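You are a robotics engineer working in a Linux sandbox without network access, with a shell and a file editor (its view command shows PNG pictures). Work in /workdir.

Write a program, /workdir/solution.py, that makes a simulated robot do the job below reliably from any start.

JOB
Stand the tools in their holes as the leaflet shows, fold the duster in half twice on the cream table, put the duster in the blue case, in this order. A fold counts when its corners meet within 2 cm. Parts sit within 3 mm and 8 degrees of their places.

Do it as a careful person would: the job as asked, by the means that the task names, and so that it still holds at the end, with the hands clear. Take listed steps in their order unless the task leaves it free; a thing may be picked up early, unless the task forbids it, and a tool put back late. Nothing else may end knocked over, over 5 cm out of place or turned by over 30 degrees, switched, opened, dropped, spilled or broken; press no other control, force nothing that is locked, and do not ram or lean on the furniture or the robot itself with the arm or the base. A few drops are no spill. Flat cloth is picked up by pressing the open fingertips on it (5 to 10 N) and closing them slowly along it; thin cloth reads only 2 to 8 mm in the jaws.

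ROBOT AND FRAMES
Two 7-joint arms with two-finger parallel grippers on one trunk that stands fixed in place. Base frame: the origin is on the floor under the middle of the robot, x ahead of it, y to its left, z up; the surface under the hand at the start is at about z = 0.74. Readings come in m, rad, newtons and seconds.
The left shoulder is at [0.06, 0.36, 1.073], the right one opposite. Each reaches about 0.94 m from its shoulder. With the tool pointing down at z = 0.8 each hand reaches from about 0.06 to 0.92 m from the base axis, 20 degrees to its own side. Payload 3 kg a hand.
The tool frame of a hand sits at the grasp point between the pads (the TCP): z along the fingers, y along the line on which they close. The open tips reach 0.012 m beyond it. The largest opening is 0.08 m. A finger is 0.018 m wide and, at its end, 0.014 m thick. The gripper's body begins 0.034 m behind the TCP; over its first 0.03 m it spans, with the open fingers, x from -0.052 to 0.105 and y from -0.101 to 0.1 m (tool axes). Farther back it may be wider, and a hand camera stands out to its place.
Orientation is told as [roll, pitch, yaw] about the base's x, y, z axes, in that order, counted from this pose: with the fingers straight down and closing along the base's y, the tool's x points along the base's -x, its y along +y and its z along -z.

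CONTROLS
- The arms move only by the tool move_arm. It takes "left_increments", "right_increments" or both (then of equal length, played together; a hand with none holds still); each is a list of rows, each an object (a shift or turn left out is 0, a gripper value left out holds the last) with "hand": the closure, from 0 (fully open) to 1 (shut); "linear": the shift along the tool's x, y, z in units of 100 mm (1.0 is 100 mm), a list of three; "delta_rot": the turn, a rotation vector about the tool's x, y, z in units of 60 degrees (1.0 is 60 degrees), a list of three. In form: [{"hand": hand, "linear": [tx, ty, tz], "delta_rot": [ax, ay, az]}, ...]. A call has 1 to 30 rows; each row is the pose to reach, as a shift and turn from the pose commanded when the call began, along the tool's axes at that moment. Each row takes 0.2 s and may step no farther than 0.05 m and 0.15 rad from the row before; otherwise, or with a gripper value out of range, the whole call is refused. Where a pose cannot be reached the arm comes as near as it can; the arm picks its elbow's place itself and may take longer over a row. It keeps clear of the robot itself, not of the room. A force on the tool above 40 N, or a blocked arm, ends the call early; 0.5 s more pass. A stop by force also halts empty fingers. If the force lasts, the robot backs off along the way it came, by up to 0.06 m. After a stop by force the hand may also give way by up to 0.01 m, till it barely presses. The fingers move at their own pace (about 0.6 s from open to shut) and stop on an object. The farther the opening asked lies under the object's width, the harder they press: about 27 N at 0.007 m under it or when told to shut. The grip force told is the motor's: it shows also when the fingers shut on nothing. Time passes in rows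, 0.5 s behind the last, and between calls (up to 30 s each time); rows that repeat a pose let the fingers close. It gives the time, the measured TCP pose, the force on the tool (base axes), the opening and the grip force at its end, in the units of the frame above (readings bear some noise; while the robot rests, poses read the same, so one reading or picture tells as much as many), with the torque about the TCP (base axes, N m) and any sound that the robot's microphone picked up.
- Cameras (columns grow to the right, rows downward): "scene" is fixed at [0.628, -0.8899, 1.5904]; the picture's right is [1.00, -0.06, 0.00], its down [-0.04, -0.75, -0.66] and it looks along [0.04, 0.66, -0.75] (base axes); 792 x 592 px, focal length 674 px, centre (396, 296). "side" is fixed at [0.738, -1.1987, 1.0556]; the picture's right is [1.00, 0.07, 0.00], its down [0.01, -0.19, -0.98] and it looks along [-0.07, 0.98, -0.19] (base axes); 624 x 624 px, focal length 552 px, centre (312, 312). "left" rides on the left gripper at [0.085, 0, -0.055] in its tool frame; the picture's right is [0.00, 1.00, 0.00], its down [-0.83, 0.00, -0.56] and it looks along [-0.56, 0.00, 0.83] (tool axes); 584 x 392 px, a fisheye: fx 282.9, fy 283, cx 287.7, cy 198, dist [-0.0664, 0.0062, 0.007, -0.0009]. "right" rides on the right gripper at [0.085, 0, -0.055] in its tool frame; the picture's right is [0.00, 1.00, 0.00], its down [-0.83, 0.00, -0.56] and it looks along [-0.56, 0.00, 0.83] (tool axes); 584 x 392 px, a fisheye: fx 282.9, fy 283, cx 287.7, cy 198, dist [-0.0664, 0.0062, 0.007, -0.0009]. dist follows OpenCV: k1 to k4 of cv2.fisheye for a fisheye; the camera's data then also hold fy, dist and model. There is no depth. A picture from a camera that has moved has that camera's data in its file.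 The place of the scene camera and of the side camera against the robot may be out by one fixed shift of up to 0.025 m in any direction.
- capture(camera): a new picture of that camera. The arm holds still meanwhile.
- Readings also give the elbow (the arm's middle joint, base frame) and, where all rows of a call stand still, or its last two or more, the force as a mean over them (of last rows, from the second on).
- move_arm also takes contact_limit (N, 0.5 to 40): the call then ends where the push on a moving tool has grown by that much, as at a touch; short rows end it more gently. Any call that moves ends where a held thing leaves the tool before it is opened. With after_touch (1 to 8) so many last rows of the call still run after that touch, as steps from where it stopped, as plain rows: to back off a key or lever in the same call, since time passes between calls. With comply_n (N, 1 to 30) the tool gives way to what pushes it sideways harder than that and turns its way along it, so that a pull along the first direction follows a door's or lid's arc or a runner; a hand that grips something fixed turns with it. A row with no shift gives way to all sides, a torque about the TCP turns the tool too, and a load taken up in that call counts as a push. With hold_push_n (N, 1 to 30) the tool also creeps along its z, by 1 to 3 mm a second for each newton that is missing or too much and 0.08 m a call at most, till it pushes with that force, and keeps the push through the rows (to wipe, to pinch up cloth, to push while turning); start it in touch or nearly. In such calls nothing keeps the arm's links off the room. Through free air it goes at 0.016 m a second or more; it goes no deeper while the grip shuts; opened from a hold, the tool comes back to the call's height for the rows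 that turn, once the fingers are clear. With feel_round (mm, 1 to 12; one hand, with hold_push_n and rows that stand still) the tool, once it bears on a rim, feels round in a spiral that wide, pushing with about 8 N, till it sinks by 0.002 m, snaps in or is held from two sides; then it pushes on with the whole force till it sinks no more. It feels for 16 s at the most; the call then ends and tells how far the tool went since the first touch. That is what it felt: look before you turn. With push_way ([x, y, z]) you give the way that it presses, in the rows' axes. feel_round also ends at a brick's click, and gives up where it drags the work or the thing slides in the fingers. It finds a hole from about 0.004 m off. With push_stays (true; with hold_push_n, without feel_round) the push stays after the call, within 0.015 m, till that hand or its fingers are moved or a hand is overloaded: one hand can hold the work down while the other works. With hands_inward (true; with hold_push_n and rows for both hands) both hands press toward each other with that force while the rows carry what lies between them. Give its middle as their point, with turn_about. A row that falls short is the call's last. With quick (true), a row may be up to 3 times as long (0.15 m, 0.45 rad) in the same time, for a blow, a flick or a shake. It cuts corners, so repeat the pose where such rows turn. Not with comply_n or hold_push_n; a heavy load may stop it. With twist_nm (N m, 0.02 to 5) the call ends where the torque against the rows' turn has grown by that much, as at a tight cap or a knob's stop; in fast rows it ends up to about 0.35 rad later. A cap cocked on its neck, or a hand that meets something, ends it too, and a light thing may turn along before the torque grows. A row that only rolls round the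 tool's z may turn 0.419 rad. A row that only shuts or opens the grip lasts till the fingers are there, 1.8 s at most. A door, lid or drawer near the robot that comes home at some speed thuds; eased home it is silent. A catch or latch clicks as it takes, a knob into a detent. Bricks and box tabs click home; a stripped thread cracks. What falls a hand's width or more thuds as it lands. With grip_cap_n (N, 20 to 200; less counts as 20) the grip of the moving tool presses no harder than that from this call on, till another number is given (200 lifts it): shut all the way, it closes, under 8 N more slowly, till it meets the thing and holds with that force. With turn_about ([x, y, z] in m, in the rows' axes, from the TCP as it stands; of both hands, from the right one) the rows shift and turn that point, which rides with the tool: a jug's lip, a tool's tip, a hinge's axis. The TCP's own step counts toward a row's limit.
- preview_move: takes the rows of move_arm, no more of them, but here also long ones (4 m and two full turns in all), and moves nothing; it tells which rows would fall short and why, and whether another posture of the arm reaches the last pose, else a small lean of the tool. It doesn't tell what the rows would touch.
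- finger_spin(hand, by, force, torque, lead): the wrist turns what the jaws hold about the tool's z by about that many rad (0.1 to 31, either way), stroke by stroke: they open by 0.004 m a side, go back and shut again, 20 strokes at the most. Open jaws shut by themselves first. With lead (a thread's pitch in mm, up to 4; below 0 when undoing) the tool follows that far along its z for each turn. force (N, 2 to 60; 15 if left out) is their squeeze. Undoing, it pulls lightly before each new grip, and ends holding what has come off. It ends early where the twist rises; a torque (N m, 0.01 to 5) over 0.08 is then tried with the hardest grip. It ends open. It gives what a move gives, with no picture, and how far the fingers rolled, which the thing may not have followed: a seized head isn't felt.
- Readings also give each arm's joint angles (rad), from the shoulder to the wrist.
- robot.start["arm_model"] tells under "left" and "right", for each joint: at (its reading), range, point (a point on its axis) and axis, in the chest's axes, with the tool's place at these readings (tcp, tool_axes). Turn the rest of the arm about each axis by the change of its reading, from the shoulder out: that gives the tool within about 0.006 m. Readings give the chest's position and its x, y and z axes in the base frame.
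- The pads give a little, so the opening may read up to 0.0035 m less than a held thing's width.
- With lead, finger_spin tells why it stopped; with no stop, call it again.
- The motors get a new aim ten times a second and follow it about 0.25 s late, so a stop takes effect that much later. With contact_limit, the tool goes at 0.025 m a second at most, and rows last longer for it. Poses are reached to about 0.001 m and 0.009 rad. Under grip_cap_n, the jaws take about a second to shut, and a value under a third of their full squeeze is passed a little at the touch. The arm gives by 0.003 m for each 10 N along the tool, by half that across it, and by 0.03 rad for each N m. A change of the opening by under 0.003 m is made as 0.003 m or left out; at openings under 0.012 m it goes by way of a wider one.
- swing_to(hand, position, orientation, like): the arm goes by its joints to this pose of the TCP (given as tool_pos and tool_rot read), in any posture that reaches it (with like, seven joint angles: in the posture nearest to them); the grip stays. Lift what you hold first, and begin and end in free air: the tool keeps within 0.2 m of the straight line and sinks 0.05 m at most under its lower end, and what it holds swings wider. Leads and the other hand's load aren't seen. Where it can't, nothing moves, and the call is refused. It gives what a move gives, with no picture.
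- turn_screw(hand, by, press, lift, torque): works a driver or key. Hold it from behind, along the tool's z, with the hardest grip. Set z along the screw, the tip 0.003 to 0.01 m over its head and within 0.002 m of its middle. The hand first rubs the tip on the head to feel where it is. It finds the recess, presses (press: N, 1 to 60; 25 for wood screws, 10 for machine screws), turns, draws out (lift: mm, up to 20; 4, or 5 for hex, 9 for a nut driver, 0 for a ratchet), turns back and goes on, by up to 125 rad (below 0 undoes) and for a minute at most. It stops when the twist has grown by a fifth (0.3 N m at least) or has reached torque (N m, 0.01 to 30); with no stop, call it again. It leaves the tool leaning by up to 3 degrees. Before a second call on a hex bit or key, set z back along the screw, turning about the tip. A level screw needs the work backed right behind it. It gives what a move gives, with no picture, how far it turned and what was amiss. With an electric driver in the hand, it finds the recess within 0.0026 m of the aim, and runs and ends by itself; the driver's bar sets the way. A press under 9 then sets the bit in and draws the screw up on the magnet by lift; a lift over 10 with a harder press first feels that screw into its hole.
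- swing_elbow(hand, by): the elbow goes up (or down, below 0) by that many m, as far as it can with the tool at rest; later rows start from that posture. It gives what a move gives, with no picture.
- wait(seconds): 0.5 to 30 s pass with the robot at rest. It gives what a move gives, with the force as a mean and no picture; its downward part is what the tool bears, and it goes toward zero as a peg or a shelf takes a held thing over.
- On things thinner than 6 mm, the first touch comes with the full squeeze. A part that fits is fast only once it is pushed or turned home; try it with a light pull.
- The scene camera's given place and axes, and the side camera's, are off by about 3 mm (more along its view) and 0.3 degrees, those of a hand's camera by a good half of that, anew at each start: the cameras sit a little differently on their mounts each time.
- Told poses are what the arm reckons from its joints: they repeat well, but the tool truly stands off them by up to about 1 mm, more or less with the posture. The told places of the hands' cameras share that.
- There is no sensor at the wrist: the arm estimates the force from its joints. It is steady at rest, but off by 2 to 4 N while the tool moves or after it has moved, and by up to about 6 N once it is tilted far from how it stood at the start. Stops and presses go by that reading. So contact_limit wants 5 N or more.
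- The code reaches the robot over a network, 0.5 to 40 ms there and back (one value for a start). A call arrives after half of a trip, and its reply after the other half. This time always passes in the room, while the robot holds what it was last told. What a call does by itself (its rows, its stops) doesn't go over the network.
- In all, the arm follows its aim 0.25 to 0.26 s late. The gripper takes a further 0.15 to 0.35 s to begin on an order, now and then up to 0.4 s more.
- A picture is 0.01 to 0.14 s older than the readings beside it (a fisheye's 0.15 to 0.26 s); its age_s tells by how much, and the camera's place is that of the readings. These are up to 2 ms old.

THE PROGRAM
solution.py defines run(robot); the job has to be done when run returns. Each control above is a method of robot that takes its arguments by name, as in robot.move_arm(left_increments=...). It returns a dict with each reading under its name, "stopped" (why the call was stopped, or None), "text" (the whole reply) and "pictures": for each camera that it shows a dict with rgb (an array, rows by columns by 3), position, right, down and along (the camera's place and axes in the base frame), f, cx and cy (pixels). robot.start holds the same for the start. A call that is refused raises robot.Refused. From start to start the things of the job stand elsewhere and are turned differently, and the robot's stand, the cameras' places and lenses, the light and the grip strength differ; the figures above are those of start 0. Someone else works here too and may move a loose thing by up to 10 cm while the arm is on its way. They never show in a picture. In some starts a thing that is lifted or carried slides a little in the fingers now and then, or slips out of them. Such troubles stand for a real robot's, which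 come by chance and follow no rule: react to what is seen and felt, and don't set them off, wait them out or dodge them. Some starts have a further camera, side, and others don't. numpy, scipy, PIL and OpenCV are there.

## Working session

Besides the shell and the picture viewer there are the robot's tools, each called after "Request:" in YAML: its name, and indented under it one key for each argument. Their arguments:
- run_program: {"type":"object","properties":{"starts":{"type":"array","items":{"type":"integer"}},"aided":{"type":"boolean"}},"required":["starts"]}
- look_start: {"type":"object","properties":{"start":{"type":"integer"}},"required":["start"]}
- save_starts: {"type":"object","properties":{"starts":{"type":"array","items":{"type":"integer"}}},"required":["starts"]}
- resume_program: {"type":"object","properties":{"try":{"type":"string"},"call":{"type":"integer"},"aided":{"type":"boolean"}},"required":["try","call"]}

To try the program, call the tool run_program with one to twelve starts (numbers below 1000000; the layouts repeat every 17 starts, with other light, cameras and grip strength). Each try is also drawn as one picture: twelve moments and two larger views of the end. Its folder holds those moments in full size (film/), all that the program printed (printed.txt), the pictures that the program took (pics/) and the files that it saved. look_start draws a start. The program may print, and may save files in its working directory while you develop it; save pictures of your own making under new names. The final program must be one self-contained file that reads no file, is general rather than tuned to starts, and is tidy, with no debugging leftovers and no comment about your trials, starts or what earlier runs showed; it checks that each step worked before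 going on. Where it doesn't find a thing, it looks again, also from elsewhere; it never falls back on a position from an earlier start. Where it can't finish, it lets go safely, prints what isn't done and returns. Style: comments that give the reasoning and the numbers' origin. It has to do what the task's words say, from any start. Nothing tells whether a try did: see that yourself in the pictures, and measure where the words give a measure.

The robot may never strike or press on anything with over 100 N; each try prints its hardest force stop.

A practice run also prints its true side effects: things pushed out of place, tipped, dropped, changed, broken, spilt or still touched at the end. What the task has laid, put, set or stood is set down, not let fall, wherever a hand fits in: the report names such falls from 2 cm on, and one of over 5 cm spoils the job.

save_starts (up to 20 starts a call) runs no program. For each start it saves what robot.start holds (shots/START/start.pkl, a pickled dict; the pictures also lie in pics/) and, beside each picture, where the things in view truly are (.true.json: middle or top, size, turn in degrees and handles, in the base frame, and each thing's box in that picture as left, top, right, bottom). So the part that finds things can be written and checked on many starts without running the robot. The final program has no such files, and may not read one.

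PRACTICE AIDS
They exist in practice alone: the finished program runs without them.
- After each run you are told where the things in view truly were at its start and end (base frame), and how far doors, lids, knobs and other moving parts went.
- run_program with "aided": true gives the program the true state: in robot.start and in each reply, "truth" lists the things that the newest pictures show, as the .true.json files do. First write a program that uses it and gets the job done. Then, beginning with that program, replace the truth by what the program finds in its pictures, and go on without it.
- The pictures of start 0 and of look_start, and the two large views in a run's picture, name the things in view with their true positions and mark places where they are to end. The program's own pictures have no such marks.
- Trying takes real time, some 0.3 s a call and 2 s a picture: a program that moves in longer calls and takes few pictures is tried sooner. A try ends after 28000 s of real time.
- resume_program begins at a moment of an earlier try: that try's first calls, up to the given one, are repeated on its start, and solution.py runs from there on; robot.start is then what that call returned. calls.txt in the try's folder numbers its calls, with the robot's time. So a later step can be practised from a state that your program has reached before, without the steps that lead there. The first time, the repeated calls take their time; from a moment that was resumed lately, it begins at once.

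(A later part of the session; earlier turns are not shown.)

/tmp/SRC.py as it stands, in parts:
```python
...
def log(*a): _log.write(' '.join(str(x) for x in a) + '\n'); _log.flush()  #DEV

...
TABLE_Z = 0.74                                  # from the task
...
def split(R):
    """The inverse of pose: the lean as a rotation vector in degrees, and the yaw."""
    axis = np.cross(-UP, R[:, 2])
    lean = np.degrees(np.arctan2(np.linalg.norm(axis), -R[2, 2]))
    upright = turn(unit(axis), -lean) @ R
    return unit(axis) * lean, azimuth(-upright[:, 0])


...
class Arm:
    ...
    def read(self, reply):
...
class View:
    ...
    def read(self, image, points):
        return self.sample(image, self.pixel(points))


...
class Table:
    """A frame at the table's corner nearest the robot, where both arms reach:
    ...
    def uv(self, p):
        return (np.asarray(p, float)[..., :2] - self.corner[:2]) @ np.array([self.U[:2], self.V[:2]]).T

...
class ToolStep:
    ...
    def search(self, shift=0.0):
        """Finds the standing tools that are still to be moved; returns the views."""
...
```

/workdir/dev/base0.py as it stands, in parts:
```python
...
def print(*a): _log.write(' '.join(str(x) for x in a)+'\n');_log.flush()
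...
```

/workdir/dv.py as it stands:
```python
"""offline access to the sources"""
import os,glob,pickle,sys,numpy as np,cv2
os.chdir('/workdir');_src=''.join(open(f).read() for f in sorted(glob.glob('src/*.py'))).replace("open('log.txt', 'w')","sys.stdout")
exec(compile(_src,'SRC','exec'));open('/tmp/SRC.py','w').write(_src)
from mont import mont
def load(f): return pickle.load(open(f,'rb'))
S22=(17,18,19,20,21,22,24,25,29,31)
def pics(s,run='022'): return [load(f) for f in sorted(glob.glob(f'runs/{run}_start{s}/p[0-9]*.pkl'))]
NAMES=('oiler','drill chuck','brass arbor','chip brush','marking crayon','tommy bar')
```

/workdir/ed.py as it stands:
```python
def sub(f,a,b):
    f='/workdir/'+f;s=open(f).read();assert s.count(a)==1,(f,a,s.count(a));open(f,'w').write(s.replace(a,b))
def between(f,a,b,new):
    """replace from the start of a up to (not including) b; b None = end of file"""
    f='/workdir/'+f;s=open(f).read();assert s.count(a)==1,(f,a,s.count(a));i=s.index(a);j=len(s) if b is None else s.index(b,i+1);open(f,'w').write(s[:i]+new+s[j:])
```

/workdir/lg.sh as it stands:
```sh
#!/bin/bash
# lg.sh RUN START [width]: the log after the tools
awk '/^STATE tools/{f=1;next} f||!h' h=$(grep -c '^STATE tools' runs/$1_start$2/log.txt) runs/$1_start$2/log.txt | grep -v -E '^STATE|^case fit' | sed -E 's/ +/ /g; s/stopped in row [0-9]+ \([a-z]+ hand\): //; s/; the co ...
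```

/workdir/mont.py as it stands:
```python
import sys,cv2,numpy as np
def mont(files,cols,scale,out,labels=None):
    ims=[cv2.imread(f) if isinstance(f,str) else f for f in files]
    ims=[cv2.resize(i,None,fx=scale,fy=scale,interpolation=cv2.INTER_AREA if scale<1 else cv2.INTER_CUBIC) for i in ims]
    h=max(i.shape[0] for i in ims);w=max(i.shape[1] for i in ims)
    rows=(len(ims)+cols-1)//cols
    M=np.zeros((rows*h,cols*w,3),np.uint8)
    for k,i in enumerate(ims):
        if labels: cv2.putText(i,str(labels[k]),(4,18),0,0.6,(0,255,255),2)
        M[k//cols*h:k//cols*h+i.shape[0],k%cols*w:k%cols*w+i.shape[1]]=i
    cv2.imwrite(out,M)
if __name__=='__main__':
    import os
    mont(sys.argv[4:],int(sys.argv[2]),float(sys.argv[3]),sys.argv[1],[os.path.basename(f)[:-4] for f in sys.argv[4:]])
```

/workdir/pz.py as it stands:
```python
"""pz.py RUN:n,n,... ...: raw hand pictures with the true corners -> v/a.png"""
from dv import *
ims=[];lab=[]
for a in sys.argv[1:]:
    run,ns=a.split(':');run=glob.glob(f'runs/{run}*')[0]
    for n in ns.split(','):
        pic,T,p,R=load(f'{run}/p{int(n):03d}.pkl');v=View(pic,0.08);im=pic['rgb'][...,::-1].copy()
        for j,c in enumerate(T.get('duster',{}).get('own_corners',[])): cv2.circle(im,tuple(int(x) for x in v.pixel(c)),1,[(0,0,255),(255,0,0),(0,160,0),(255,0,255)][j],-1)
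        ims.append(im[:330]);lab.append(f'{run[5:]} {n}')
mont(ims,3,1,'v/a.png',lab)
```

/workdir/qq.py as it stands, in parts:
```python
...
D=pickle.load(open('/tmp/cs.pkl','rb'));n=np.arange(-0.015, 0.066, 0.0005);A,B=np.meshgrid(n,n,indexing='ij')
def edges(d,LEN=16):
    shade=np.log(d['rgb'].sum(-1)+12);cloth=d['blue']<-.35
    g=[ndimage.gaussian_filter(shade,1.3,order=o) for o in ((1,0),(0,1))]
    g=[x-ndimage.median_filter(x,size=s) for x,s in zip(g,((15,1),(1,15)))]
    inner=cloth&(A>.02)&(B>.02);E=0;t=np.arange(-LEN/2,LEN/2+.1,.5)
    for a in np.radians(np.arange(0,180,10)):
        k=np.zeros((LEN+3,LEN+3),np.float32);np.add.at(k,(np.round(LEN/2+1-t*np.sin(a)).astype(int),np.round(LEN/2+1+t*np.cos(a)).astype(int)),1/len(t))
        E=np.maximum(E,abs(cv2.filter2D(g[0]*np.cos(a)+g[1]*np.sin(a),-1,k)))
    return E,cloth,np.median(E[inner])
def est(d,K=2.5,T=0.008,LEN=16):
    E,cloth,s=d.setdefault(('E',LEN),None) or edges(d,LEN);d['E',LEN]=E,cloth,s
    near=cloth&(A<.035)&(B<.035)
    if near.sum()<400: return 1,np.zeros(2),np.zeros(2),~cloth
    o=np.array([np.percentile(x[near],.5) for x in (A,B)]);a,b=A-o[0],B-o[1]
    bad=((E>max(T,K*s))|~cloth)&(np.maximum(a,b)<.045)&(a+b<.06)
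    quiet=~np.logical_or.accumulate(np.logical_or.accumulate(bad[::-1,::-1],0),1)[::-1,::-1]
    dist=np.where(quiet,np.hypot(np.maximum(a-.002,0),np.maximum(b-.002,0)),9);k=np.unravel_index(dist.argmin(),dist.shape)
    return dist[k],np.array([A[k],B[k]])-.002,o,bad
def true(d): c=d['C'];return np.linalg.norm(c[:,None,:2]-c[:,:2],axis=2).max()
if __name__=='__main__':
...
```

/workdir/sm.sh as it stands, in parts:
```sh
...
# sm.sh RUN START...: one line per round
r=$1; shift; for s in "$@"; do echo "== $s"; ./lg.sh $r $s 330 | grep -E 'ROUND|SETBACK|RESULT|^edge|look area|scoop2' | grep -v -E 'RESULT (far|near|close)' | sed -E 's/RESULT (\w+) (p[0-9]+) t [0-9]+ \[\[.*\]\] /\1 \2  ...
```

View /workdir/v/a.png

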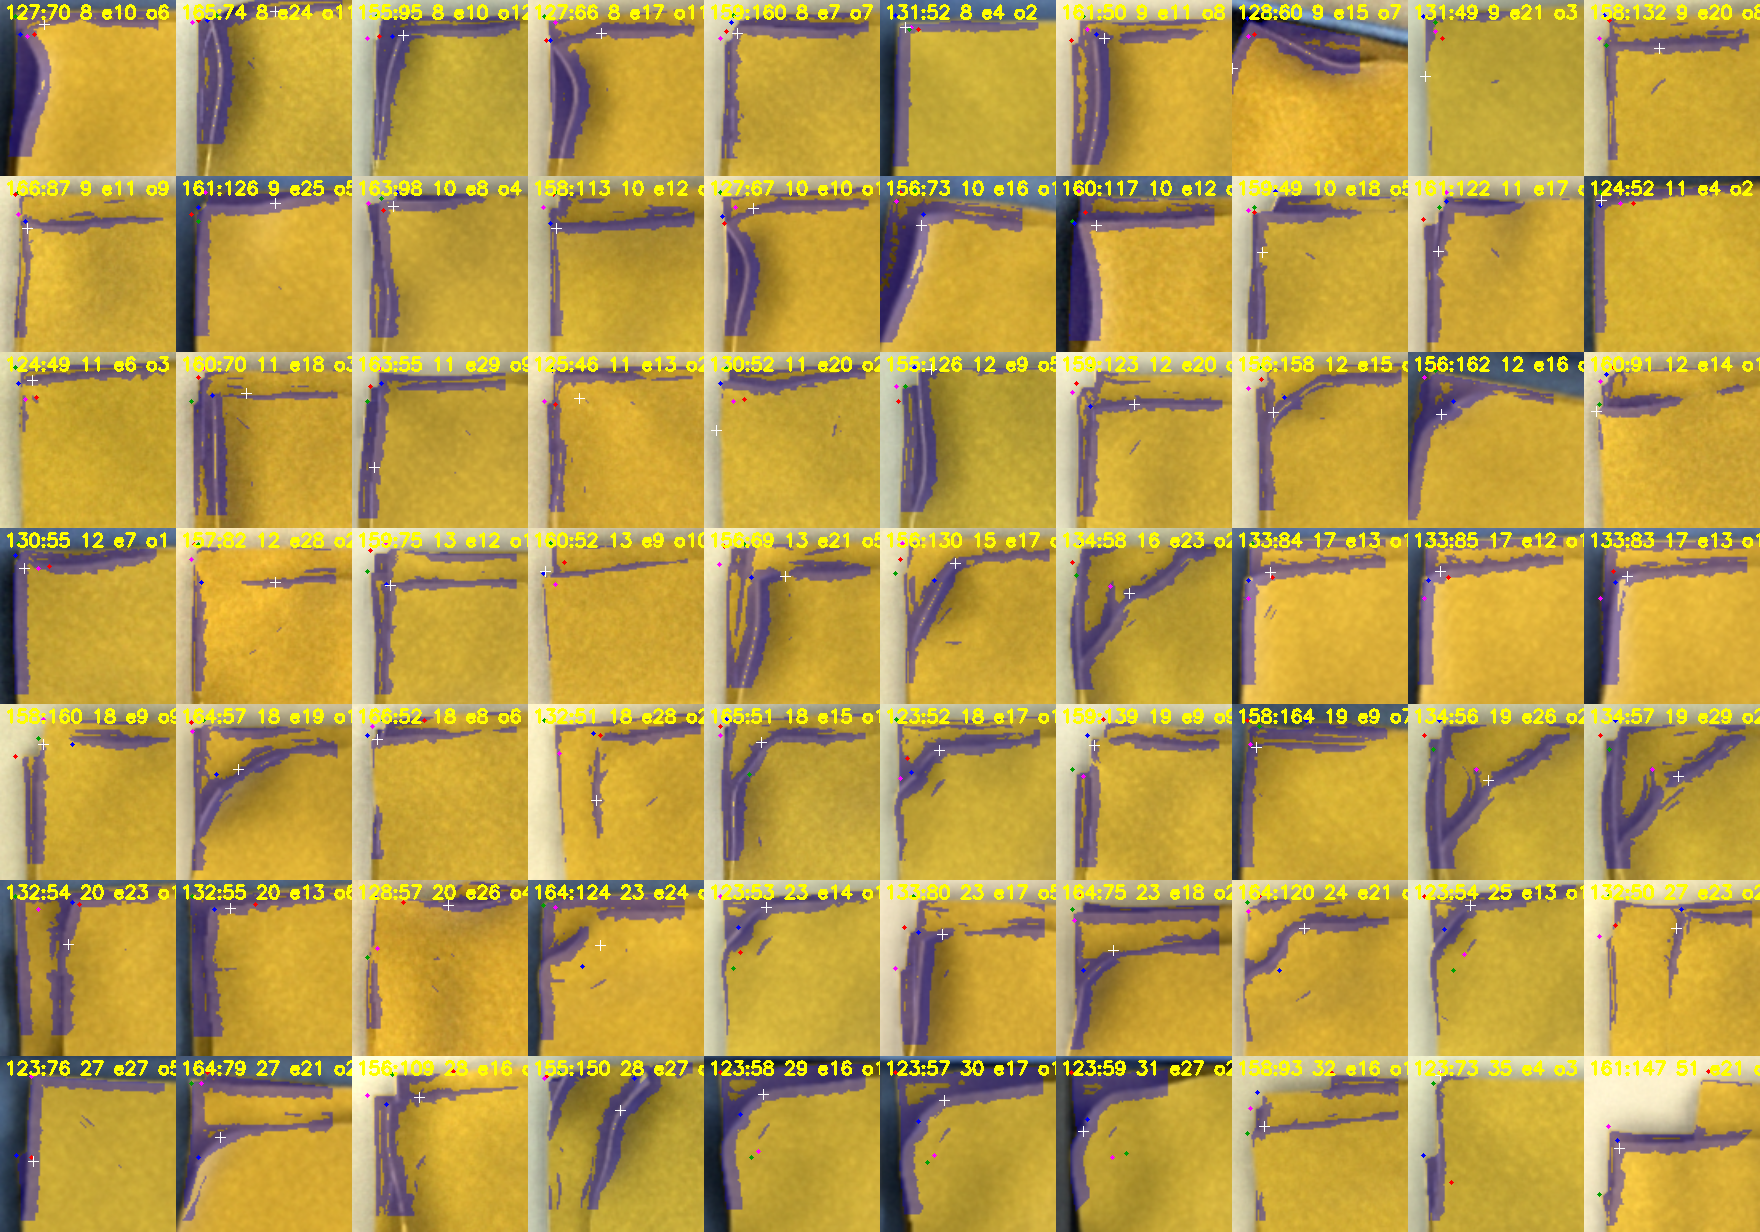

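```bash
cd /workdir; python - <<'E'
from ed import *
sub('qq.py',"    bad=((E>max(T,K*s))|~cloth)&(np.maximum(a,b)<.045)&(a+b<.06)\n","""    lab,cnt=ndimage.label(E>max(T,K*s),np.ones((3,3)));ext=np.array([0]+[np.hypot(x.stop-x.start,y.stop-y.start) for x,y in ndimage.find_objects(lab)])
    bad=((ext[lab]>MINL)|~cloth)&(np.maximum(a,b)<.045)&(a+b<.06)
""")
sub('qq.py',"LEN=16):\n    E,cloth,s=d","LEN=16,MINL=20):\n    E,cloth,s=d")
sub('qq.py',"def true(d)","""def steps(d):
    E,cloth,s=d['E',16];near=cloth&(A<.035)&(B<.035);o=np.array([np.percentile(x[near],.5) for x in (A,B)]);out=[]
    for ax in (0,1):
        bl=ndimage.gaussian_filter(d['blue'],1);m=(bl<-.35) if ax==0 else (bl<-.35).T
        e=n[m.argmax(0)];e=np.where(m.any(0),e,.06)
        k=np.flatnonzero((n>o[1-ax]+.006)&(n<o[1-ax]+.045));r=np.array([np.median(e[i-8:i-2])-np.median(e[i+3:i+9]) for i in k]);sl=np.median(r)
        j=np.flatnonzero((r-sl>.0018)&(e[k+6]<o[ax]+.012))
        out.append(n[k[j].max()]-.002-o[1-ax] if len(j) else 0)
    return out
def true(d)""")
E
cat > /tmp/a.py <<'E'
from qq import *
for kinds in (('T','C'),('S',),('Sn',)):
    R=sorted((true(d),est(d)[0],d['old'],max(steps(d)),np.linalg.norm(d['C'][:,None]-d['C'],axis=2).max(),d['name']+d['kind']) for d in D if d['kind'] in kinds)
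    print(kinds);print(' '.join('%.0f/%.0f:e%.0f,o%.0f,s%.0f'%tuple(1000*np.array([r[0],r[4],*r[1:4]]))+('('+r[5]+')' if r[0]>.017 and r[1]<.015 else '') for r in R))
E
python - < /tmp/a.py
```

```text
('T', 'C')
3/10:e5,o1,s0 4/17:e10,o9,s5 5/8:e6,o2,s0 5/20:e8,o2,s0 5/9:e6,o6,s0 5/15:e7,o1,s0 6/13:e4,o1,s0 6/9:e6,o7,s6 6/19:e7,o3,s0 6/14:e8,o2,s0 6/16:e7,o8,s7 6/17:e8,o9,s4 7/11:e7,o0,s0 7/9:e9,o8,s0 8/18:e9,o7,s0 8/9:e12,o9,s0 8/25:e8,o9,s14 8/14:e10,o6,s0 8/17:e11,o11,s11 8/18:e10,o12,s0 8/16:e12,o11,s0 8/13:e7,o7,s8 8/16:e4,o2,s0 9/21:e11,o8,s7 9/21:e15,o7,s9 9/15:e2,o3,s0 9/9:e10,o8,s5 9/13:e11,o9,s0 9/21:e6,o5,s6 10/12:e8,o4,s7 10/15:e12,o11,s5 10/15:e10,o1,s0 10/20:e12,o7,s0 10/24:e16,o13,s6 10/15:e8,o5,s8 11/23:e8,o7,s9 11/12:e4,o2,s0 11/12:e5,o3,s0 11/15:e8,o9,s6 11/15:e11,o3,s6 11/14:e6,o2,s10 11/14:e7,o2,s0 12/21:e9,o5,s6 12/18:e12,o11,s6 12/22:e14,o4,s7 12/24:e15,o14,s7 12/15:e14,o11,s0 12/15:e7,o1,s0 12/14:e11,o2,s0 13/14:e12,o11,s0 13/14:e9,o10,s10 13/26:e16,o5,s0 15/26:e16,o19,s0 16/18:e23,o24,s0 17/19:e12,o10,s0(072/133 p85C) 17/20:e13,o10,s0(072/133 p84C) 17/20:e13,o12,s0(072/133 p83C) 18/19:e9,o9,s12(076/158 p160T) 18/33:e19,o19,s0 18/21:e8,o6,s6(076/166 p52T) 18/20:e15,o2,s0 18/18:e15,o16,s0(076/165 p51T) 18/21:e15,o14,s0 19/19:e9,o9,s16(076/159 p139T) 19/19:e8,o7,s19(076/158 p164C) 19/21:e26,o27,s6 19/21:e29,o25,s6 20/20:e10,o6,s0(072/132 p55C) 20/21:e18,o17,s0 20/25:e7,o4,s28(072/128 p57T) 23/24:e15,o3,s4(076/164 p124C) 23/23:e10,o10,s0(072/123 p53T) 23/23:e14,o5,s19(072/133 p80T) 23/35:e18,o2,s0 24/25:e16,o3,s4 25/25:e11,o11,s0(072/123 p54T) 27/30:e23,o26,s9 27/27:e7,o5,s24(072/123 p76C) 27/39:e21,o21,s43 28/29:e14,o11,s8(076/156 p109T) 28/34:e27,o34,s4 29/29:e14,o16,s0(072/123 p58C) 30/30:e15,o16,s0 31/31:e25,o24,s16 32/33:e16,o16,s25 35/35:e4,o3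,s25(072/123 p73T) 51/51:e21,o30,s30
('S',)
0/1:e1,o4,s0 0/12:e5,o4,s4 1/2:e2,o3,s0 1/7:e5,o4,s5 1/7:e6,o5,s5 2/6:e2,o3,s0 2/2:e3,o2,s0 2/2:e1,o3,s0 2/5:e1,o2,s0 3/3:e4,o4,s0 3/3:e6,o7,s0 3/10:e5,o5,s4 3/3:e2,o6,s0 3/4:e3,o5,s0 3/10:e5,o4,s6 4/4:e0,o2,s0 4/4:e1,o3,s0 4/8:e4,o1,s0 4/4:e2,o2,s0 4/5:e2,o1,s0 4/4:e4,o3,s0 4/4:e5,o5,s5 4/5:e0,o3,s0 4/5:e1,o2,s0 4/4:e2,o1,s0 4/4:e4,o1,s0 4/12:e11,o9,s10 4/5:e1,o1,s0 4/5:e3,o4,s0 4/4:e5,o2,s0 5/5:e5,o5,s0 5/5:e1,o2,s0 5/6:e3,o4,s0 5/5:e4,o4,s5 5/11:e4,o3,s0 5/5:e7,o5,s5 5/6:e4,o2,s0 5/6:e1,o1,s0 5/6:e1,o2,s0 5/5:e2,o2,s0 5/5:e5,o5,s0 5/5:e6,o6,s4 6/6:e7,o7,s0 6/6:e1,o1,s0 6/14:e15,o5,s5 6/6:e1,o2,s0 6/6:e4,o7,s5 6/9:e5,o5,s6 6/7:e9,o5,s0 6/7:e5,o1,s0 7/11:e3,o2,s0 7/7:e6,o3,s6 7/8:e3,o2,s0 7/7:e9,o9,s0 7/12:e8,o8,s4 7/7:e9,o6,s4 7/12:e7,o6,s6 7/17:e9,o9,s0 8/10:e6,o2,s6 8/8:e0,o1,s0 8/11:e7,o5,s7 8/8:e9,o7,s7 8/16:e7,o8,s0 9/12:e8,o6,s7 9/9:e9,o7,s8 9/9:e1,o1,s0 9/9:e3,o1,s0 9/17:e9,o7,s7 10/11:e7,o5,s8 10/12:e6,o11,s9 10/12:e3,o4,s0 10/13:e11,o11,s4 10/10:e11,o8,s0 11/11:e7,o7,s0 11/18:e4,o3,s0 12/12:e7,o4,s19 12/16:e11,o5,s16 13/14:e14,o11,s11 13/13:e12,o11,s13 14/22:e14,o13,s0 14/14:e11,o11,s0 14/18:e16,o2,s0 14/22:e17,o17,s0 14/14:e2,o1,s0 15/16:e18,o18,s0 16/17:e15,o9,s16 16/16:e3,o1,s0 16/17:e15,o16,s15 17/25:e14,o12,s4(076/158 p146S) 17/17:e6,o1,s22(076/158 p153S) 23/24:e19,o6,s21 31/32:e4,o2,s32(076/156 p102S) 32/32:e6,o6,s32(076/158 p86S) 44/45:e22,o1,s43
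('Sn',)
0/4:e5,o1,s0 1/3:e4,o1,s0 1/2:e6,o4,s4 2/17:e6,o8,s0 2/3:e6,o4,s0 2/10:e4,o2,s0 2/3:e4,o3,s0 2/3:e4,o2,s0 2/11:e4,o1,s0 2/4:e5,o1,s0 2/5:e6,o1,s0 2/9:e13,o5,s9 3/8:e5,o1,s0 3/6:e8,o7,s28 3/8:e6,o5,s0 3/12:e5,o3,s0 3/4:e6,o8,s5 3/7:e4,o1,s0 3/4:e4,o1,s0 3/7:e6,o3,s0 3/7:e6,o9,s10 4/4:e5,o1,s0 4/7:e6,o2,s0 4/14:e7,o5,s11 4/10:e5,o6,s0 4/5:e5,o1,s0 4/17:e7,o5,s0 4/9:e6,o8,s0 4/4:e9,o8,s26 5/14:e5,o3,s0 5/6:e6,o2,s0 5/25:e8,o8,s0 5/25:e17,o16,s0 5/15:e7,o6,s0 5/5:e8,o9,s0 5/17:e8,o2,s0 6/9:e7,o10,s7 6/8:e6,o6,s5 6/8:e7,o4,s12 6/8:e4,o3,s0 7/7:e5,o4,s4 7/10:e5,o3,s0 7/17:e6,o4,s5 7/11:e8,o11,s14 7/17:e10,o8,s0 7/8:e5,o3,s0 7/8:e6,o3,s0 8/8:e15,o9,s13 8/8:e5,o2,s8 8/23:e12,o9,s30 9/21:e10,o11,s0 10/16:e5,o3,s0 10/11:e8,o9,s0 10/17:e3,o1,s0 11/12:e6,o5,s6 11/13:e5,o3,s12 11/11:e13,o11,s11 11/11:e12,o11,s11 12/26:e6,o5,s14 12/21:e5,o1,s0 12/16:e10,o2,s0 13/13:e15,o13,s15 14/28:e18,o15,s0 14/21:e12,o8,s11 14/14:e4,o2,s0 14/20:e8,o5,s13 15/34:e13,o13,s15 16/16:e16,o17,s7 16/16:e4,o6,s32 18/22:e20,o15,s0 19/23:e14,o15,s0(076/166 p135Sn) 20/20:e5,o2,s0(072/123 p47Sn) 22/24:e6,o2,s0(072/132 p45Sn) 22/22:e6,o10,s11(076/155 p145Sn) 28/38:e26,o34,s6 32/37:e27,o14,s27 41/44:e5,o3,s4(072/127 p44Sn)
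```

```bash
cd /workdir; cat > trk2.py <<'E'
from dv import *
import re
for f in sorted(sum((glob.glob(f'runs/{r}*/log.txt') for r in sys.argv[1:]),[])):
    S=[eval(l.split(' ',2)[2]) for l in open(f) if l.startswith('STATE ')]
    if not S: continue
    tb=Table(S[-1]['table'][:2],S[-1]['table'][2])
    cs=lambda n:(lambda C:np.c_[tb.uv(C),C[:,2]-TABLE_Z]*1000)(np.array(load(f[:-7]+'p%03d.pkl'%int(n))[1]['duster']['own_corners']))
    for r in open(f).read().split('ROUND')[1:]:
        a,b=re.search(r'RESULT fold1 p(\d+)',r),re.search(r'RESULT fold2 p(\d+)',r)
        if not b: continue
        c1,c2=cs(a[1]),cs(b[1]);k=np.argsort(c1[:,0]);near,far=k[:2],k[2:]
        e=re.findall(r'far end (\S+) (\S+) (\S+) (\S+)',r);sc=re.search(r'scoop (\S+) (\S+) (\S+) .* w \S+ (\S+)',r);s=re.search('SETBACK (.*)',r)
        print(f[14:17],b[1],'near %.0f z %.0f far %.0f'%(c1[near,0].mean(),c1[near,2].mean(),c1[far,0].mean()),'bite',e[-1][3],'n',len(e),'end',e[-1][0],'roll',sc[3],'w',sc[4],'| du',(c2[near,0]-c2[far,0].mean()).round(),'dv',(c2[near,1]-c2[far,1].mean()).round(),'z',c2[near,2].round(),s and s[1][-12:])
E
python trk2.py 076 | sed 's/  */ /g; s/\. / /g; s/\.\]/]/g'
```

```text
155 54 near -17 z -1 far 278 bite 0.018 n 1 end 0.133 roll -65 w 0.0026 | du [3 5] dv [3 2] z [17 16] second fold
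155 68 near -17 z 5 far 279 bite 0.018 n 1 end 0.119 roll -65 w 0.0026 | du [-7 -7] dv [-3 -1] z [7 6] plain square
155 94 near -14 z -6 far 281 bite 0.014 n 1 end 0.127 roll -65 w 0.0026 | du [7 0] dv [1 6] z [15 18] second fold
155 125 near -13 z -3 far 280 bite 0.010 n 1 end 0.115 roll -65 w 0.0026 | du [8 2] dv [5 2] z [19 10] second fold
155 149 near -16 z -13 far 270 bite 0.018 n 1 end 0.115 roll -65 w 0.0026 | du [ 2 -0] dv [ 5 28] z [23 23] second fold
156 49 near -16 z -5 far 276 bite 0.014 n 1 end 0.117 roll -65 w 0.0027 | du [6 2] dv [7 2] z [8 8] plain square
156 68 near -18 z 5 far 278 bite 0.022 n 1 end 0.125 roll -65 w 0.0030 | du [ 4 -7] dv [7 9] z [ 6 23] in the case
156 87 near -10 z 8 far 283 bite 0.014 n 1 end 0.121 roll -65 w 0.0025 | du [1 3] dv [4 4] z [12 6] plain square
156 108 near -15 z 0 far 280 bite 0.020 n 1 end 0.136 roll -65 w 0.0027 | du [ 3 -6] dv [-6 -8] z [11 18] second fold
156 129 near -15 z -5 far 276 bite 0.017 n 1 end 0.119 roll -65 w 0.0030 | du [ 7 -4] dv [ 1 11] z [ 3 24] second fold
156 157 near -9 z -0 far 279 bite 0.018 n 1 end 0.133 roll -65 w 0.0025 | du [ 5 -4] dv [1 9] z [11 22] in the case
157 49 near -15 z 0 far 277 bite 0.017 n 1 end 0.121 roll -65 w 0.0028 | du [-0 0] dv [2 1] z [13 9] plain square
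157 81 near -18 z 2 far 279 bite 0.022 n 1 end 0.127 roll -65 w 0.0028 | du [ 2 -10] dv [2 3] z [6 8] in the case
157 104 near -17 z -5 far 278 bite 0.016 n 1 end 0.129 roll -65 w 0.0028 | du [3 4] dv [ 3 -0] z [10 8] None
158 46 near -17 z -3 far 278 bite 0.016 n 1 end 0.117 roll -65 w 0.0024 | du [-2 -0] dv [0 0] z [12 7] plain square
158 61 near -15 z -4 far 280 bite 0.014 n 1 end 0.117 roll -65 w 0.0024 | du [0 2] dv [4 5] z [14 8] plain square
158 92 near -11 z 2 far 283 bite 0.014 n 1 end 0.130 roll -65 w 0.0024 | du [ -1 -13] dv [-11 -13] z [8 5] second fold
158 112 near -13 z -7 far 278 bite 0.020 n 1 end 0.121 roll -65 w 0.0026 | du [ 3 -7] dv [2 1] z [12 18] second fold
158 131 near -18 z -2 far 277 bite 0.020 n 1 end 0.123 roll -65 w 0.0026 | du [ 4 -5] dv [-0 1] z [11 10] second fold
158 159 near -15 z 3 far 279 bite 0.012 n 1 end 0.129 roll -65 w 0.0024 | du [10 4] dv [-0 -2] z [3 6] in the case
159 48 near -10 z -6 far 281 bite 0.015 n 1 end 0.129 roll -65 w 0.0023 | du [1 6] dv [1 7] z [12 13] second fold
159 74 near -17 z 5 far 279 bite 0.020 n 1 end 0.123 roll -65 w 0.0025 | du [ 5 -7] dv [5 5] z [3 9] second fold
159 91 near -15 z 14 far 279 bite 0.020 n 1 end 0.135 roll -65 w 0.0025 | du [ 3 -5] dv [2 1] z [8 8] second fold
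159 122 near -17 z 2 far 275 bite 0.020 n 1 end 0.133 roll -65 w 0.0025 | du [ 6 -6] dv [6 5] z [10 17] second fold
159 138 near -12 z -5 far 274 bite 0.012 n 1 end 0.127 roll -65 w 0.0025 | du [17 12] dv [8 3] z [ 2 15] second fold
159 159 near -12 z -4 far 281 bite 0.012 n 1 end 0.125 roll -65 w 0.0023 | du [4 6] dv [2 3] z [14 10] second fold
160 51 near -18 z -7 far 276 bite 0.012 n 1 end 0.119 roll -65 w 0.0027 | du [9 0] dv [-3 -5] z [ 8 11] second fold
160 69 near -17 z 2 far 275 bite 0.020 n 1 end 0.133 roll -65 w 0.0027 | du [ 7 -2] dv [3 5] z [ 9 18] in the case
160 90 near -17 z 0 far 277 bite 0.020 n 1 end 0.125 roll -65 w 0.0027 | du [ 0 -9] dv [ 0 -2] z [11 10] second fold
160 112 near -18 z 4 far 277 bite 0.016 n 1 end 0.119 roll -65 w 0.0027 | du [-0 -0] dv [1 2] z [21 6] None
161 49 near -16 z -3 far 278 bite 0.016 n 1 end 0.131 roll -65 w 0.0026 | du [6 0] dv [1 5] z [ 8 20] d the duster
161 65 near -11 z -9 far 278 bite 0.014 n 1 end 0.129 roll -65 w 0.0026 | du [0 3] dv [4 4] z [14 12] re it should
161 121 near -10 z -5 far 285 bite 0.012 n 1 end 0.120 roll -65 w 0.0026 | du [ 1 -1] dv [4 1] z [22 14] in the case
161 146 near -16 z 2 far 278 bite 0.012 n 1 end 0.127 roll -65 w 0.0026 | du [28 6] dv [32 4] z [1 4] second fold
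161 166 near -11 z -9 far 279 bite 0.012 n 1 end 0.115 roll -65 w 0.0026 | du [ 3 -8] dv [-0 10] z [11 28] plain square
162 47 near -17 z 2 far 279 bite 0.016 n 1 end 0.117 roll -65 w 0.0025 | du [-1 1] dv [3 4] z [9 5] None
163 54 near -12 z 8 far 279 bite 0.018 n 1 end 0.133 roll -65 w 0.0025 | du [3 8] dv [4 3] z [16 5] in the case
163 75 near -9 z -5 far 277 bite 0.012 n 1 end 0.115 roll -65 w 0.0026 | du [-1 0] dv [ 8 -0] z [24 10] plain square
163 97 near -18 z 2 far 275 bite 0.018 n 1 end 0.121 roll -65 w 0.0026 | du [2 5] dv [2 7] z [10 12] None
164 56 near -16 z -2 far 276 bite 0.022 n 1 end 0.129 roll -65 w 0.0029 | du [ 2 -15] dv [4 8] z [ 4 29] second fold
164 74 near -17 z 0 far 274 bite 0.022 n 1 end 0.123 roll -65 w 0.0029 | du [ -0 -19] dv [-2 2] z [ 6 27] in the case
164 100 near -15 z 2 far 278 bite 0.016 n 1 end 0.119 roll -65 w 0.0027 | du [-5 -7] dv [9 3] z [21 7] plain square
164 119 near -6 z 17 far 277 bite 0.024 n 1 end 0.127 roll -65 w 0.0029 | du [ 0 -21] dv [-2 8] z [2 8] None
165 50 near -13 z 14 far 278 bite 0.022 n 2 end 0.131 roll -65 w 0.0026 | du [ 4 -13] dv [2 9] z [8 7] second fold
165 73 near -15 z -7 far 277 bite 0.020 n 1 end 0.121 roll -65 w 0.0028 | du [0 2] dv [4 7] z [18 15] None
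166 51 near -12 z -2 far 282 bite 0.018 n 1 end 0.135 roll -65 w 0.0024 | du [ 1 -4] dv [ -5 -10] z [12 12] second fold
166 86 near -18 z 9 far 274 bite 0.022 n 1 end 0.129 roll -65 w 0.0028 | du [ 4 -5] dv [0 2] z [10 10] second fold
166 155 near -10 z -9 far 279 bite 0.016 n 1 end 0.125 roll -65 w 0.0028 | du [ 1 -3] dv [3 6] z [26 20] second fold
```

```bash
cd /workdir; for s in $(seq 155 166); do ./lg.sh 076 $s 400| grep -B1 'plain square' | grep RESULT | sed -E "s/RESULT /$s /; s/ t [0-9]+//; s/\[\[.*\]\]//; s/ +/ /g" ; done; ./lg.sh 076 161 260 | grep -A9 -E 'closeT p(51|67)' | cut -c1-260; ./lg.sh 076 166 260 | grep -B3 -A1 'did not get' | cut -c1-250
```

```text
155 fold2 p68 box [ 51. 158.] [136. 150.] 0 fill 0.95 max 9 xy 9
156 fold2 p49 box [ 50. 156.] [138. 150.] 0 fill 0.94 max 13 xy 11
156 fold2 p87 box [ 54. 167.] [134. 164.] 0 fill 0.93 max 11 xy 6
157 fold2 p49 box [ 51. 154.] [138. 152.] -1 fill 0.93 max 12 xy 2
158 fold2 p46 box [ 53. 155.] [136. 152.] 0 fill 0.94 max 11 xy 5
158 fold2 p61 box [ 51. 159.] [136. 152.] 0 fill 0.93 max 13 xy 6
161 fold2 p166 box [ 53. 155.] [132. 148.] 0 fill 0.96 max 30 xy 15
163 fold2 p75 box [ 50. 155.] [134. 148.] 0 fill 0.96 max 25 xy 9
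164 fold2 p100 box [ 52. 154.] [138. 150.] 0 fill 0.94 max 23 xy 11
RESULT closeT p51 t 748 [[128, 83, 1], [132, 88, 1], [136, 86, 8], [130, 91, 20]] est [ 2. -7.] [-1. -7.] apart 7 h 12 max 21 xy 9
[762 p52] scoop 0.152 -0.032 -65 [0.1 0.7 2. ] [[136, 86, 8], [130, 91, 20], [132, 88, 1], [128, 83, 1]] w 0.0800 0.0160 elb 1.37 1.28
SETBACK the right hand does not hold the duster
ROUND 776
[780 p53] look area 0.26 [[135, 86, 8], [129, 90, 20], [132, 88, 1], [128, 83, 2]] w 0.0800 0.0794 elb 1.37 1.40
edge [0.012 0.228] [0.13 0.084] False 0.186 
[792 p53] pinch left [0.0351 0.2262] yaw -51 touch 0.7593 True 7 [[135, 86, 8], [129, 90, 20], [132, 88, 1], [128, 83, 2]] w 0.0000 0.0794 elb 1.30 1.39
[801 p53] pinch left [0.0312 0.2231] yaw -51 touch 0.7595 True 7 [[135, 86, 8], [129, 90, 20], [132, 88, 1], [128, 83, 2]] w 0.0000 0.0794 elb 1.29 1.39
[815 p53] pinch left [0.0274 0.2199] yaw -51 touch 0.7573 True 7 [[135, 86, 8], [129, 90, 20], [132, 88, 1], [128, 83, 2]] w 0.0035 0.0794 elb 1.30 1.39
[833 p53] pinch right [0.1308 0.1053] yaw 129 touch 0.7555 True 7 [[135, 86, 8], [129, 90, 20], [132, 88, 1], [128, 83, 2]] w 0.0035 0.0022 elb 1.30 1.34
--
RESULT closeT p67 t 1137 [[126, 82, 2], [129, 82, 4], [130, 86, 12], [127, 86, 14]] est [ 1. -0.] [ 1. -1.] apart 1 h 14 max 13 xy 6
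[1153] ! right p [ 0.2929 -0.0892 0.7608] off [ 0.0038 -0.0042 0.0107] ang 0.1 q [-0.084 1.604 1.215 2.377 -1.901 2.485 -1.621] F [0.1 0.9 1.3] right hand out of reach, approached as far as the arm can: row 15 (row 15: the arm would meet the robot's body; shor
SETBACK the right arm did not get where it should
[1159] ! right p [ 0.3425 -0.1937 0.9222] off [-0.0827 0.1725 -0.0347] ang 60.4 q [-0.785 1.408 1.73 2.819 -1.71 2.302 -1.412] F [-1.1 1.3 0.1] right hand out of reach, approached as far as the arm can: row 11 (row 11: the arm would meet the robot's body; shor
[1165] swing right [ 0.5249 -0.5766 0.9501] [-0.26 0.068 -0.175 2.328 0.016 0.747 -1.587] None
ROUND 1167
[1170 p68] look area 0.26 [[129, 82, 5], [126, 82, 2], [127, 86, 15], [129, 86, 12]] w 0.0800 0.0800 elb 1.37 1.39
[1173 p69] look area 0.26 [[129, 82, 5], [126, 82, 2], [127, 86, 15], [129, 86, 12]] w 0.0800 0.0800 elb 1.37 1.40
edge [0.01 0.23] [0.13 0.086] False 0.187 
[1192 p69] pinch left [0.0296 0.2255] yaw -50 touch 0.7597 True 7 [[129, 82, 5], [126, 82, 2], [127, 86, 15], [129, 86, 12]] w 0.0019 0.0800 elb 1.30 1.39
[2150] swing right [ 0.5264 -0.5749 0.9999] [ 0.126 -0.017 -0.557 2.285 -0.01 0.869 -1.557] None
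[2162 p100] pinch left [0.0164 0.0357] yaw -4 touch 0.7546 True 7 [[-8, 33, -13], [277, 14, 8], [293, 303, 15], [26, 316, 24]] w 0.0016 0.0798 elb 1.28 1.39
[2166] ! right p [ 0.3813 -0.3579 0.8 ] off [-0. -0.0007 0. ] ang 0.1 q [ 0.56 0.108 -0.464 2.882 0.527 0.258 -2.714] F [-0.3 -0.6 0.2] the held thing left the tool
SETBACK the right arm did not get where it should
ROUND 2177
```

```bash
cd /workdir; for s in $(seq 155 166); do ./lg.sh 076 $s 400| grep -E '^\[[0-9]+\] !' | sed -E 's/^\[[0-9]+\] ! //; s/ p \[.* F \[[^]]*\]//; s/[0-9.]+//g' | cut -c1-70| sort | uniq -c | sort -rn | head -3 | sed "s/^ */$s /"; done; python pz.py 076_start161:53,69 076_start156:49
```

```text
155 5 right the force on the tool passed its limit at  N (the readings are f
155 2 right the arm was blocked (arm near the other arm)
156 24 right the force on the tool passed its limit at  N (the readings are f
156 3 left the force on the tool passed its limit at  N (the readings are fr
157 5 right the force on the tool passed its limit at  N (the readings are f
158 25 right the force on the tool passed its limit at  N (the readings are f
158 3 left the force on the tool passed its limit at  N (the readings are fr
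158 2 left the held thing left the tool
159 12 right the force on the tool passed its limit at  N (the readings are f
159 3 left the held thing left the tool
159 3 left the force on the tool passed its limit at  N (the readings are fr
160 1 right the force on the tool passed its limit at  N (the readings are f
160 1 left the held thing left the tool
160 1 left the force on the tool passed its limit at  N (the readings are fr
161 11 right the force on the tool passed its limit at  N (the readings are f
161 2 right right hand out of reach, approached as far as the arm can: row  
161 1 left the force on the tool passed its limit at  N (the readings are fr
163 9 right the force on the tool passed its limit at  N (the readings are f
164 12 right the force on the tool passed its limit at  N (the readings are f
164 7 left the force on the tool passed its limit at  N (the readings are fr
164 3 right the held thing left the tool
165 22 right the force on the tool passed its limit at  N (the readings are f
165 2 right the held thing left the tool
166 19 right the force on the tool passed its limit at  N (the readings are f
166 3 right the held thing left the tool
166 1 left the held thing left the tool
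```

```bash
cd /workdir; cat > /tmp/a.py <<'E'
import re,glob,collections
c=collections.Counter();tot=collections.Counter()
for f in sorted(glob.glob('runs/076*/log.txt')):
    for r in open(f).read().split('ROUND')[1:]:
        k='F' if 'RESULT fold1' in r else 'e' if '\nedge' in r else 'p';n=0
        for l in r.split('\n'):
            if 'passed its limit' in l: n+=1
            m=re.search(r'\] (pinch \w+|grab|scoop|far end|look)(?:.* touch \S+ (\w+) (\d))?',l)
            if m:
                key=(k,m[1],m[2]);tot[key]+=1;c[key]+=n>0;n=0
for k in tot: print(k,c[k],tot[k])
E
python - < /tmp/a.py; ./lg.sh 076 165 330 | sed -E 's/\[\[.*\]\]//; s/q \[[^]]*\]//' | sed -n '/ROUND 8/,+22p' | head -40 | cut -c1-200
```

```text
('p', 'look', None) 0 184
('p', 'grab', None) 0 13
('e', 'look', None) 0 305
('e', 'pinch left', 'True') 13 308
('e', 'pinch right', 'True') 25 314
('F', 'look', None) 0 230
('F', 'pinch left', 'True') 4 82
('F', 'pinch right', 'True') 7 84
('F', 'scoop', None) 0 63
('F', 'far end', None) 0 49
('p', 'pinch right', 'False') 49 99
('p', 'pinch right', 'True') 4 23
('e', 'pinch right', 'False') 3 13
('e', 'pinch left', 'False') 0 7
ROUND 812
[816 p55] look area 0.25  w 0.0800 0.0800 elb 1.38 1.38
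[829 p55] pinch right [0.0981 0.0878] yaw 99 touch 0.7572 True 7  w 0.0800 0.0052 elb 1.38 1.34
ROUND 838
[841 p56] look area 0.20  w 0.0800 0.0800 elb 1.38 1.38
[850] ! right p [ 0.5139 -0.2434 0.7524] off [0.0009 0.0003 0. ] ang 0.2  F [-0.2 0.4 -2.4] the force on the tool passed its limit at 40 N (the readings are from after the stop)
[854] ! right p [ 0.513 -0.2429 0.7524] off [-0.0009 0.0005 0. ] ang 0.1  F [ 0. 1.2 -3.5] the force on the tool passed its limit at 40 N (the readings are from after the stop)
[855] ! right p [ 0.5141 -0.2429 0.7523] off [ 0.0011 0. -0.0001] ang 0.1  F [ 0.9 1.2 -2.6] the force on the tool passed its limit at 40 N (the readings are from after the stop)
[855 p56] pinch right [0.2051 0.1457] yaw 54 touch 0.7524 False 1  w 0.0800 0.0090 elb 1.38 1.31
ROUND 868
[871 p57] look area 0.21  w 0.0800 0.0798 elb 1.38 1.38
[879] ! right p [ 0.4324 -0.2217 0.7522] off [-0.0001 0.0009 -0.0005] ang 0.6  F [ 0.3 1.6 -2.7] the force on the tool passed its limit at 40 N (the readings are from after the stop)
[880] ! right p [ 0.4334 -0.2217 0.7526] off [0.001 0. 0.0004] ang 0.1  F [ 0.3 1.8 -2.6] the force on the tool passed its limit at 40 N (the readings are from after the stop)
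[882] ! right p [ 0.4337 -0.2214 0.7524] off [ 0.0003 0.0003 -0.0002] ang 0.1  F [-0.5 1.3 -2.1] the force on the tool passed its limit at 40 N (the readings are from after the stop)
[882 p57] pinch right [0.1332 0.1036] yaw 52 touch 0.7527 False 1  w 0.0800 0.0352 elb 1.38 1.33
SETBACK the right hand does not hold the duster
ROUND 891
[895 p58] look area 0.21  w 0.0800 0.0800 elb 1.38 1.38
[906] ! right p [ 0.5891 -0.2312 0.7527] off [-0.0001 0.0004 0.0002] ang 0.2  F [ 1. -0.5 -3. ] the force on the tool passed its limit at 40 N (the readings are from after the stop)
[908] ! right p [ 0.5902 -0.2312 0.7523] off [ 0.0011 0. -0.0004] ang 0.1  F [ 0.1 -1. -1.8] the force on the tool passed its limit at 40 N (the readings are from after the stop)
[909] ! right p [ 0.5902 -0.231 0.7523] off [0. 0.0002 0. ] ang 0.0  F [-1. -1.6 2.4] the force on the tool passed its limit at 40 N (the readings are from after the stop)
[909 p58] pinch right [0.251 0.2081] yaw -139 touch 0.7525 False 1  w 0.0800 0.0356 elb 1.38 1.29
SETBACK the right hand does not hold the duster
```

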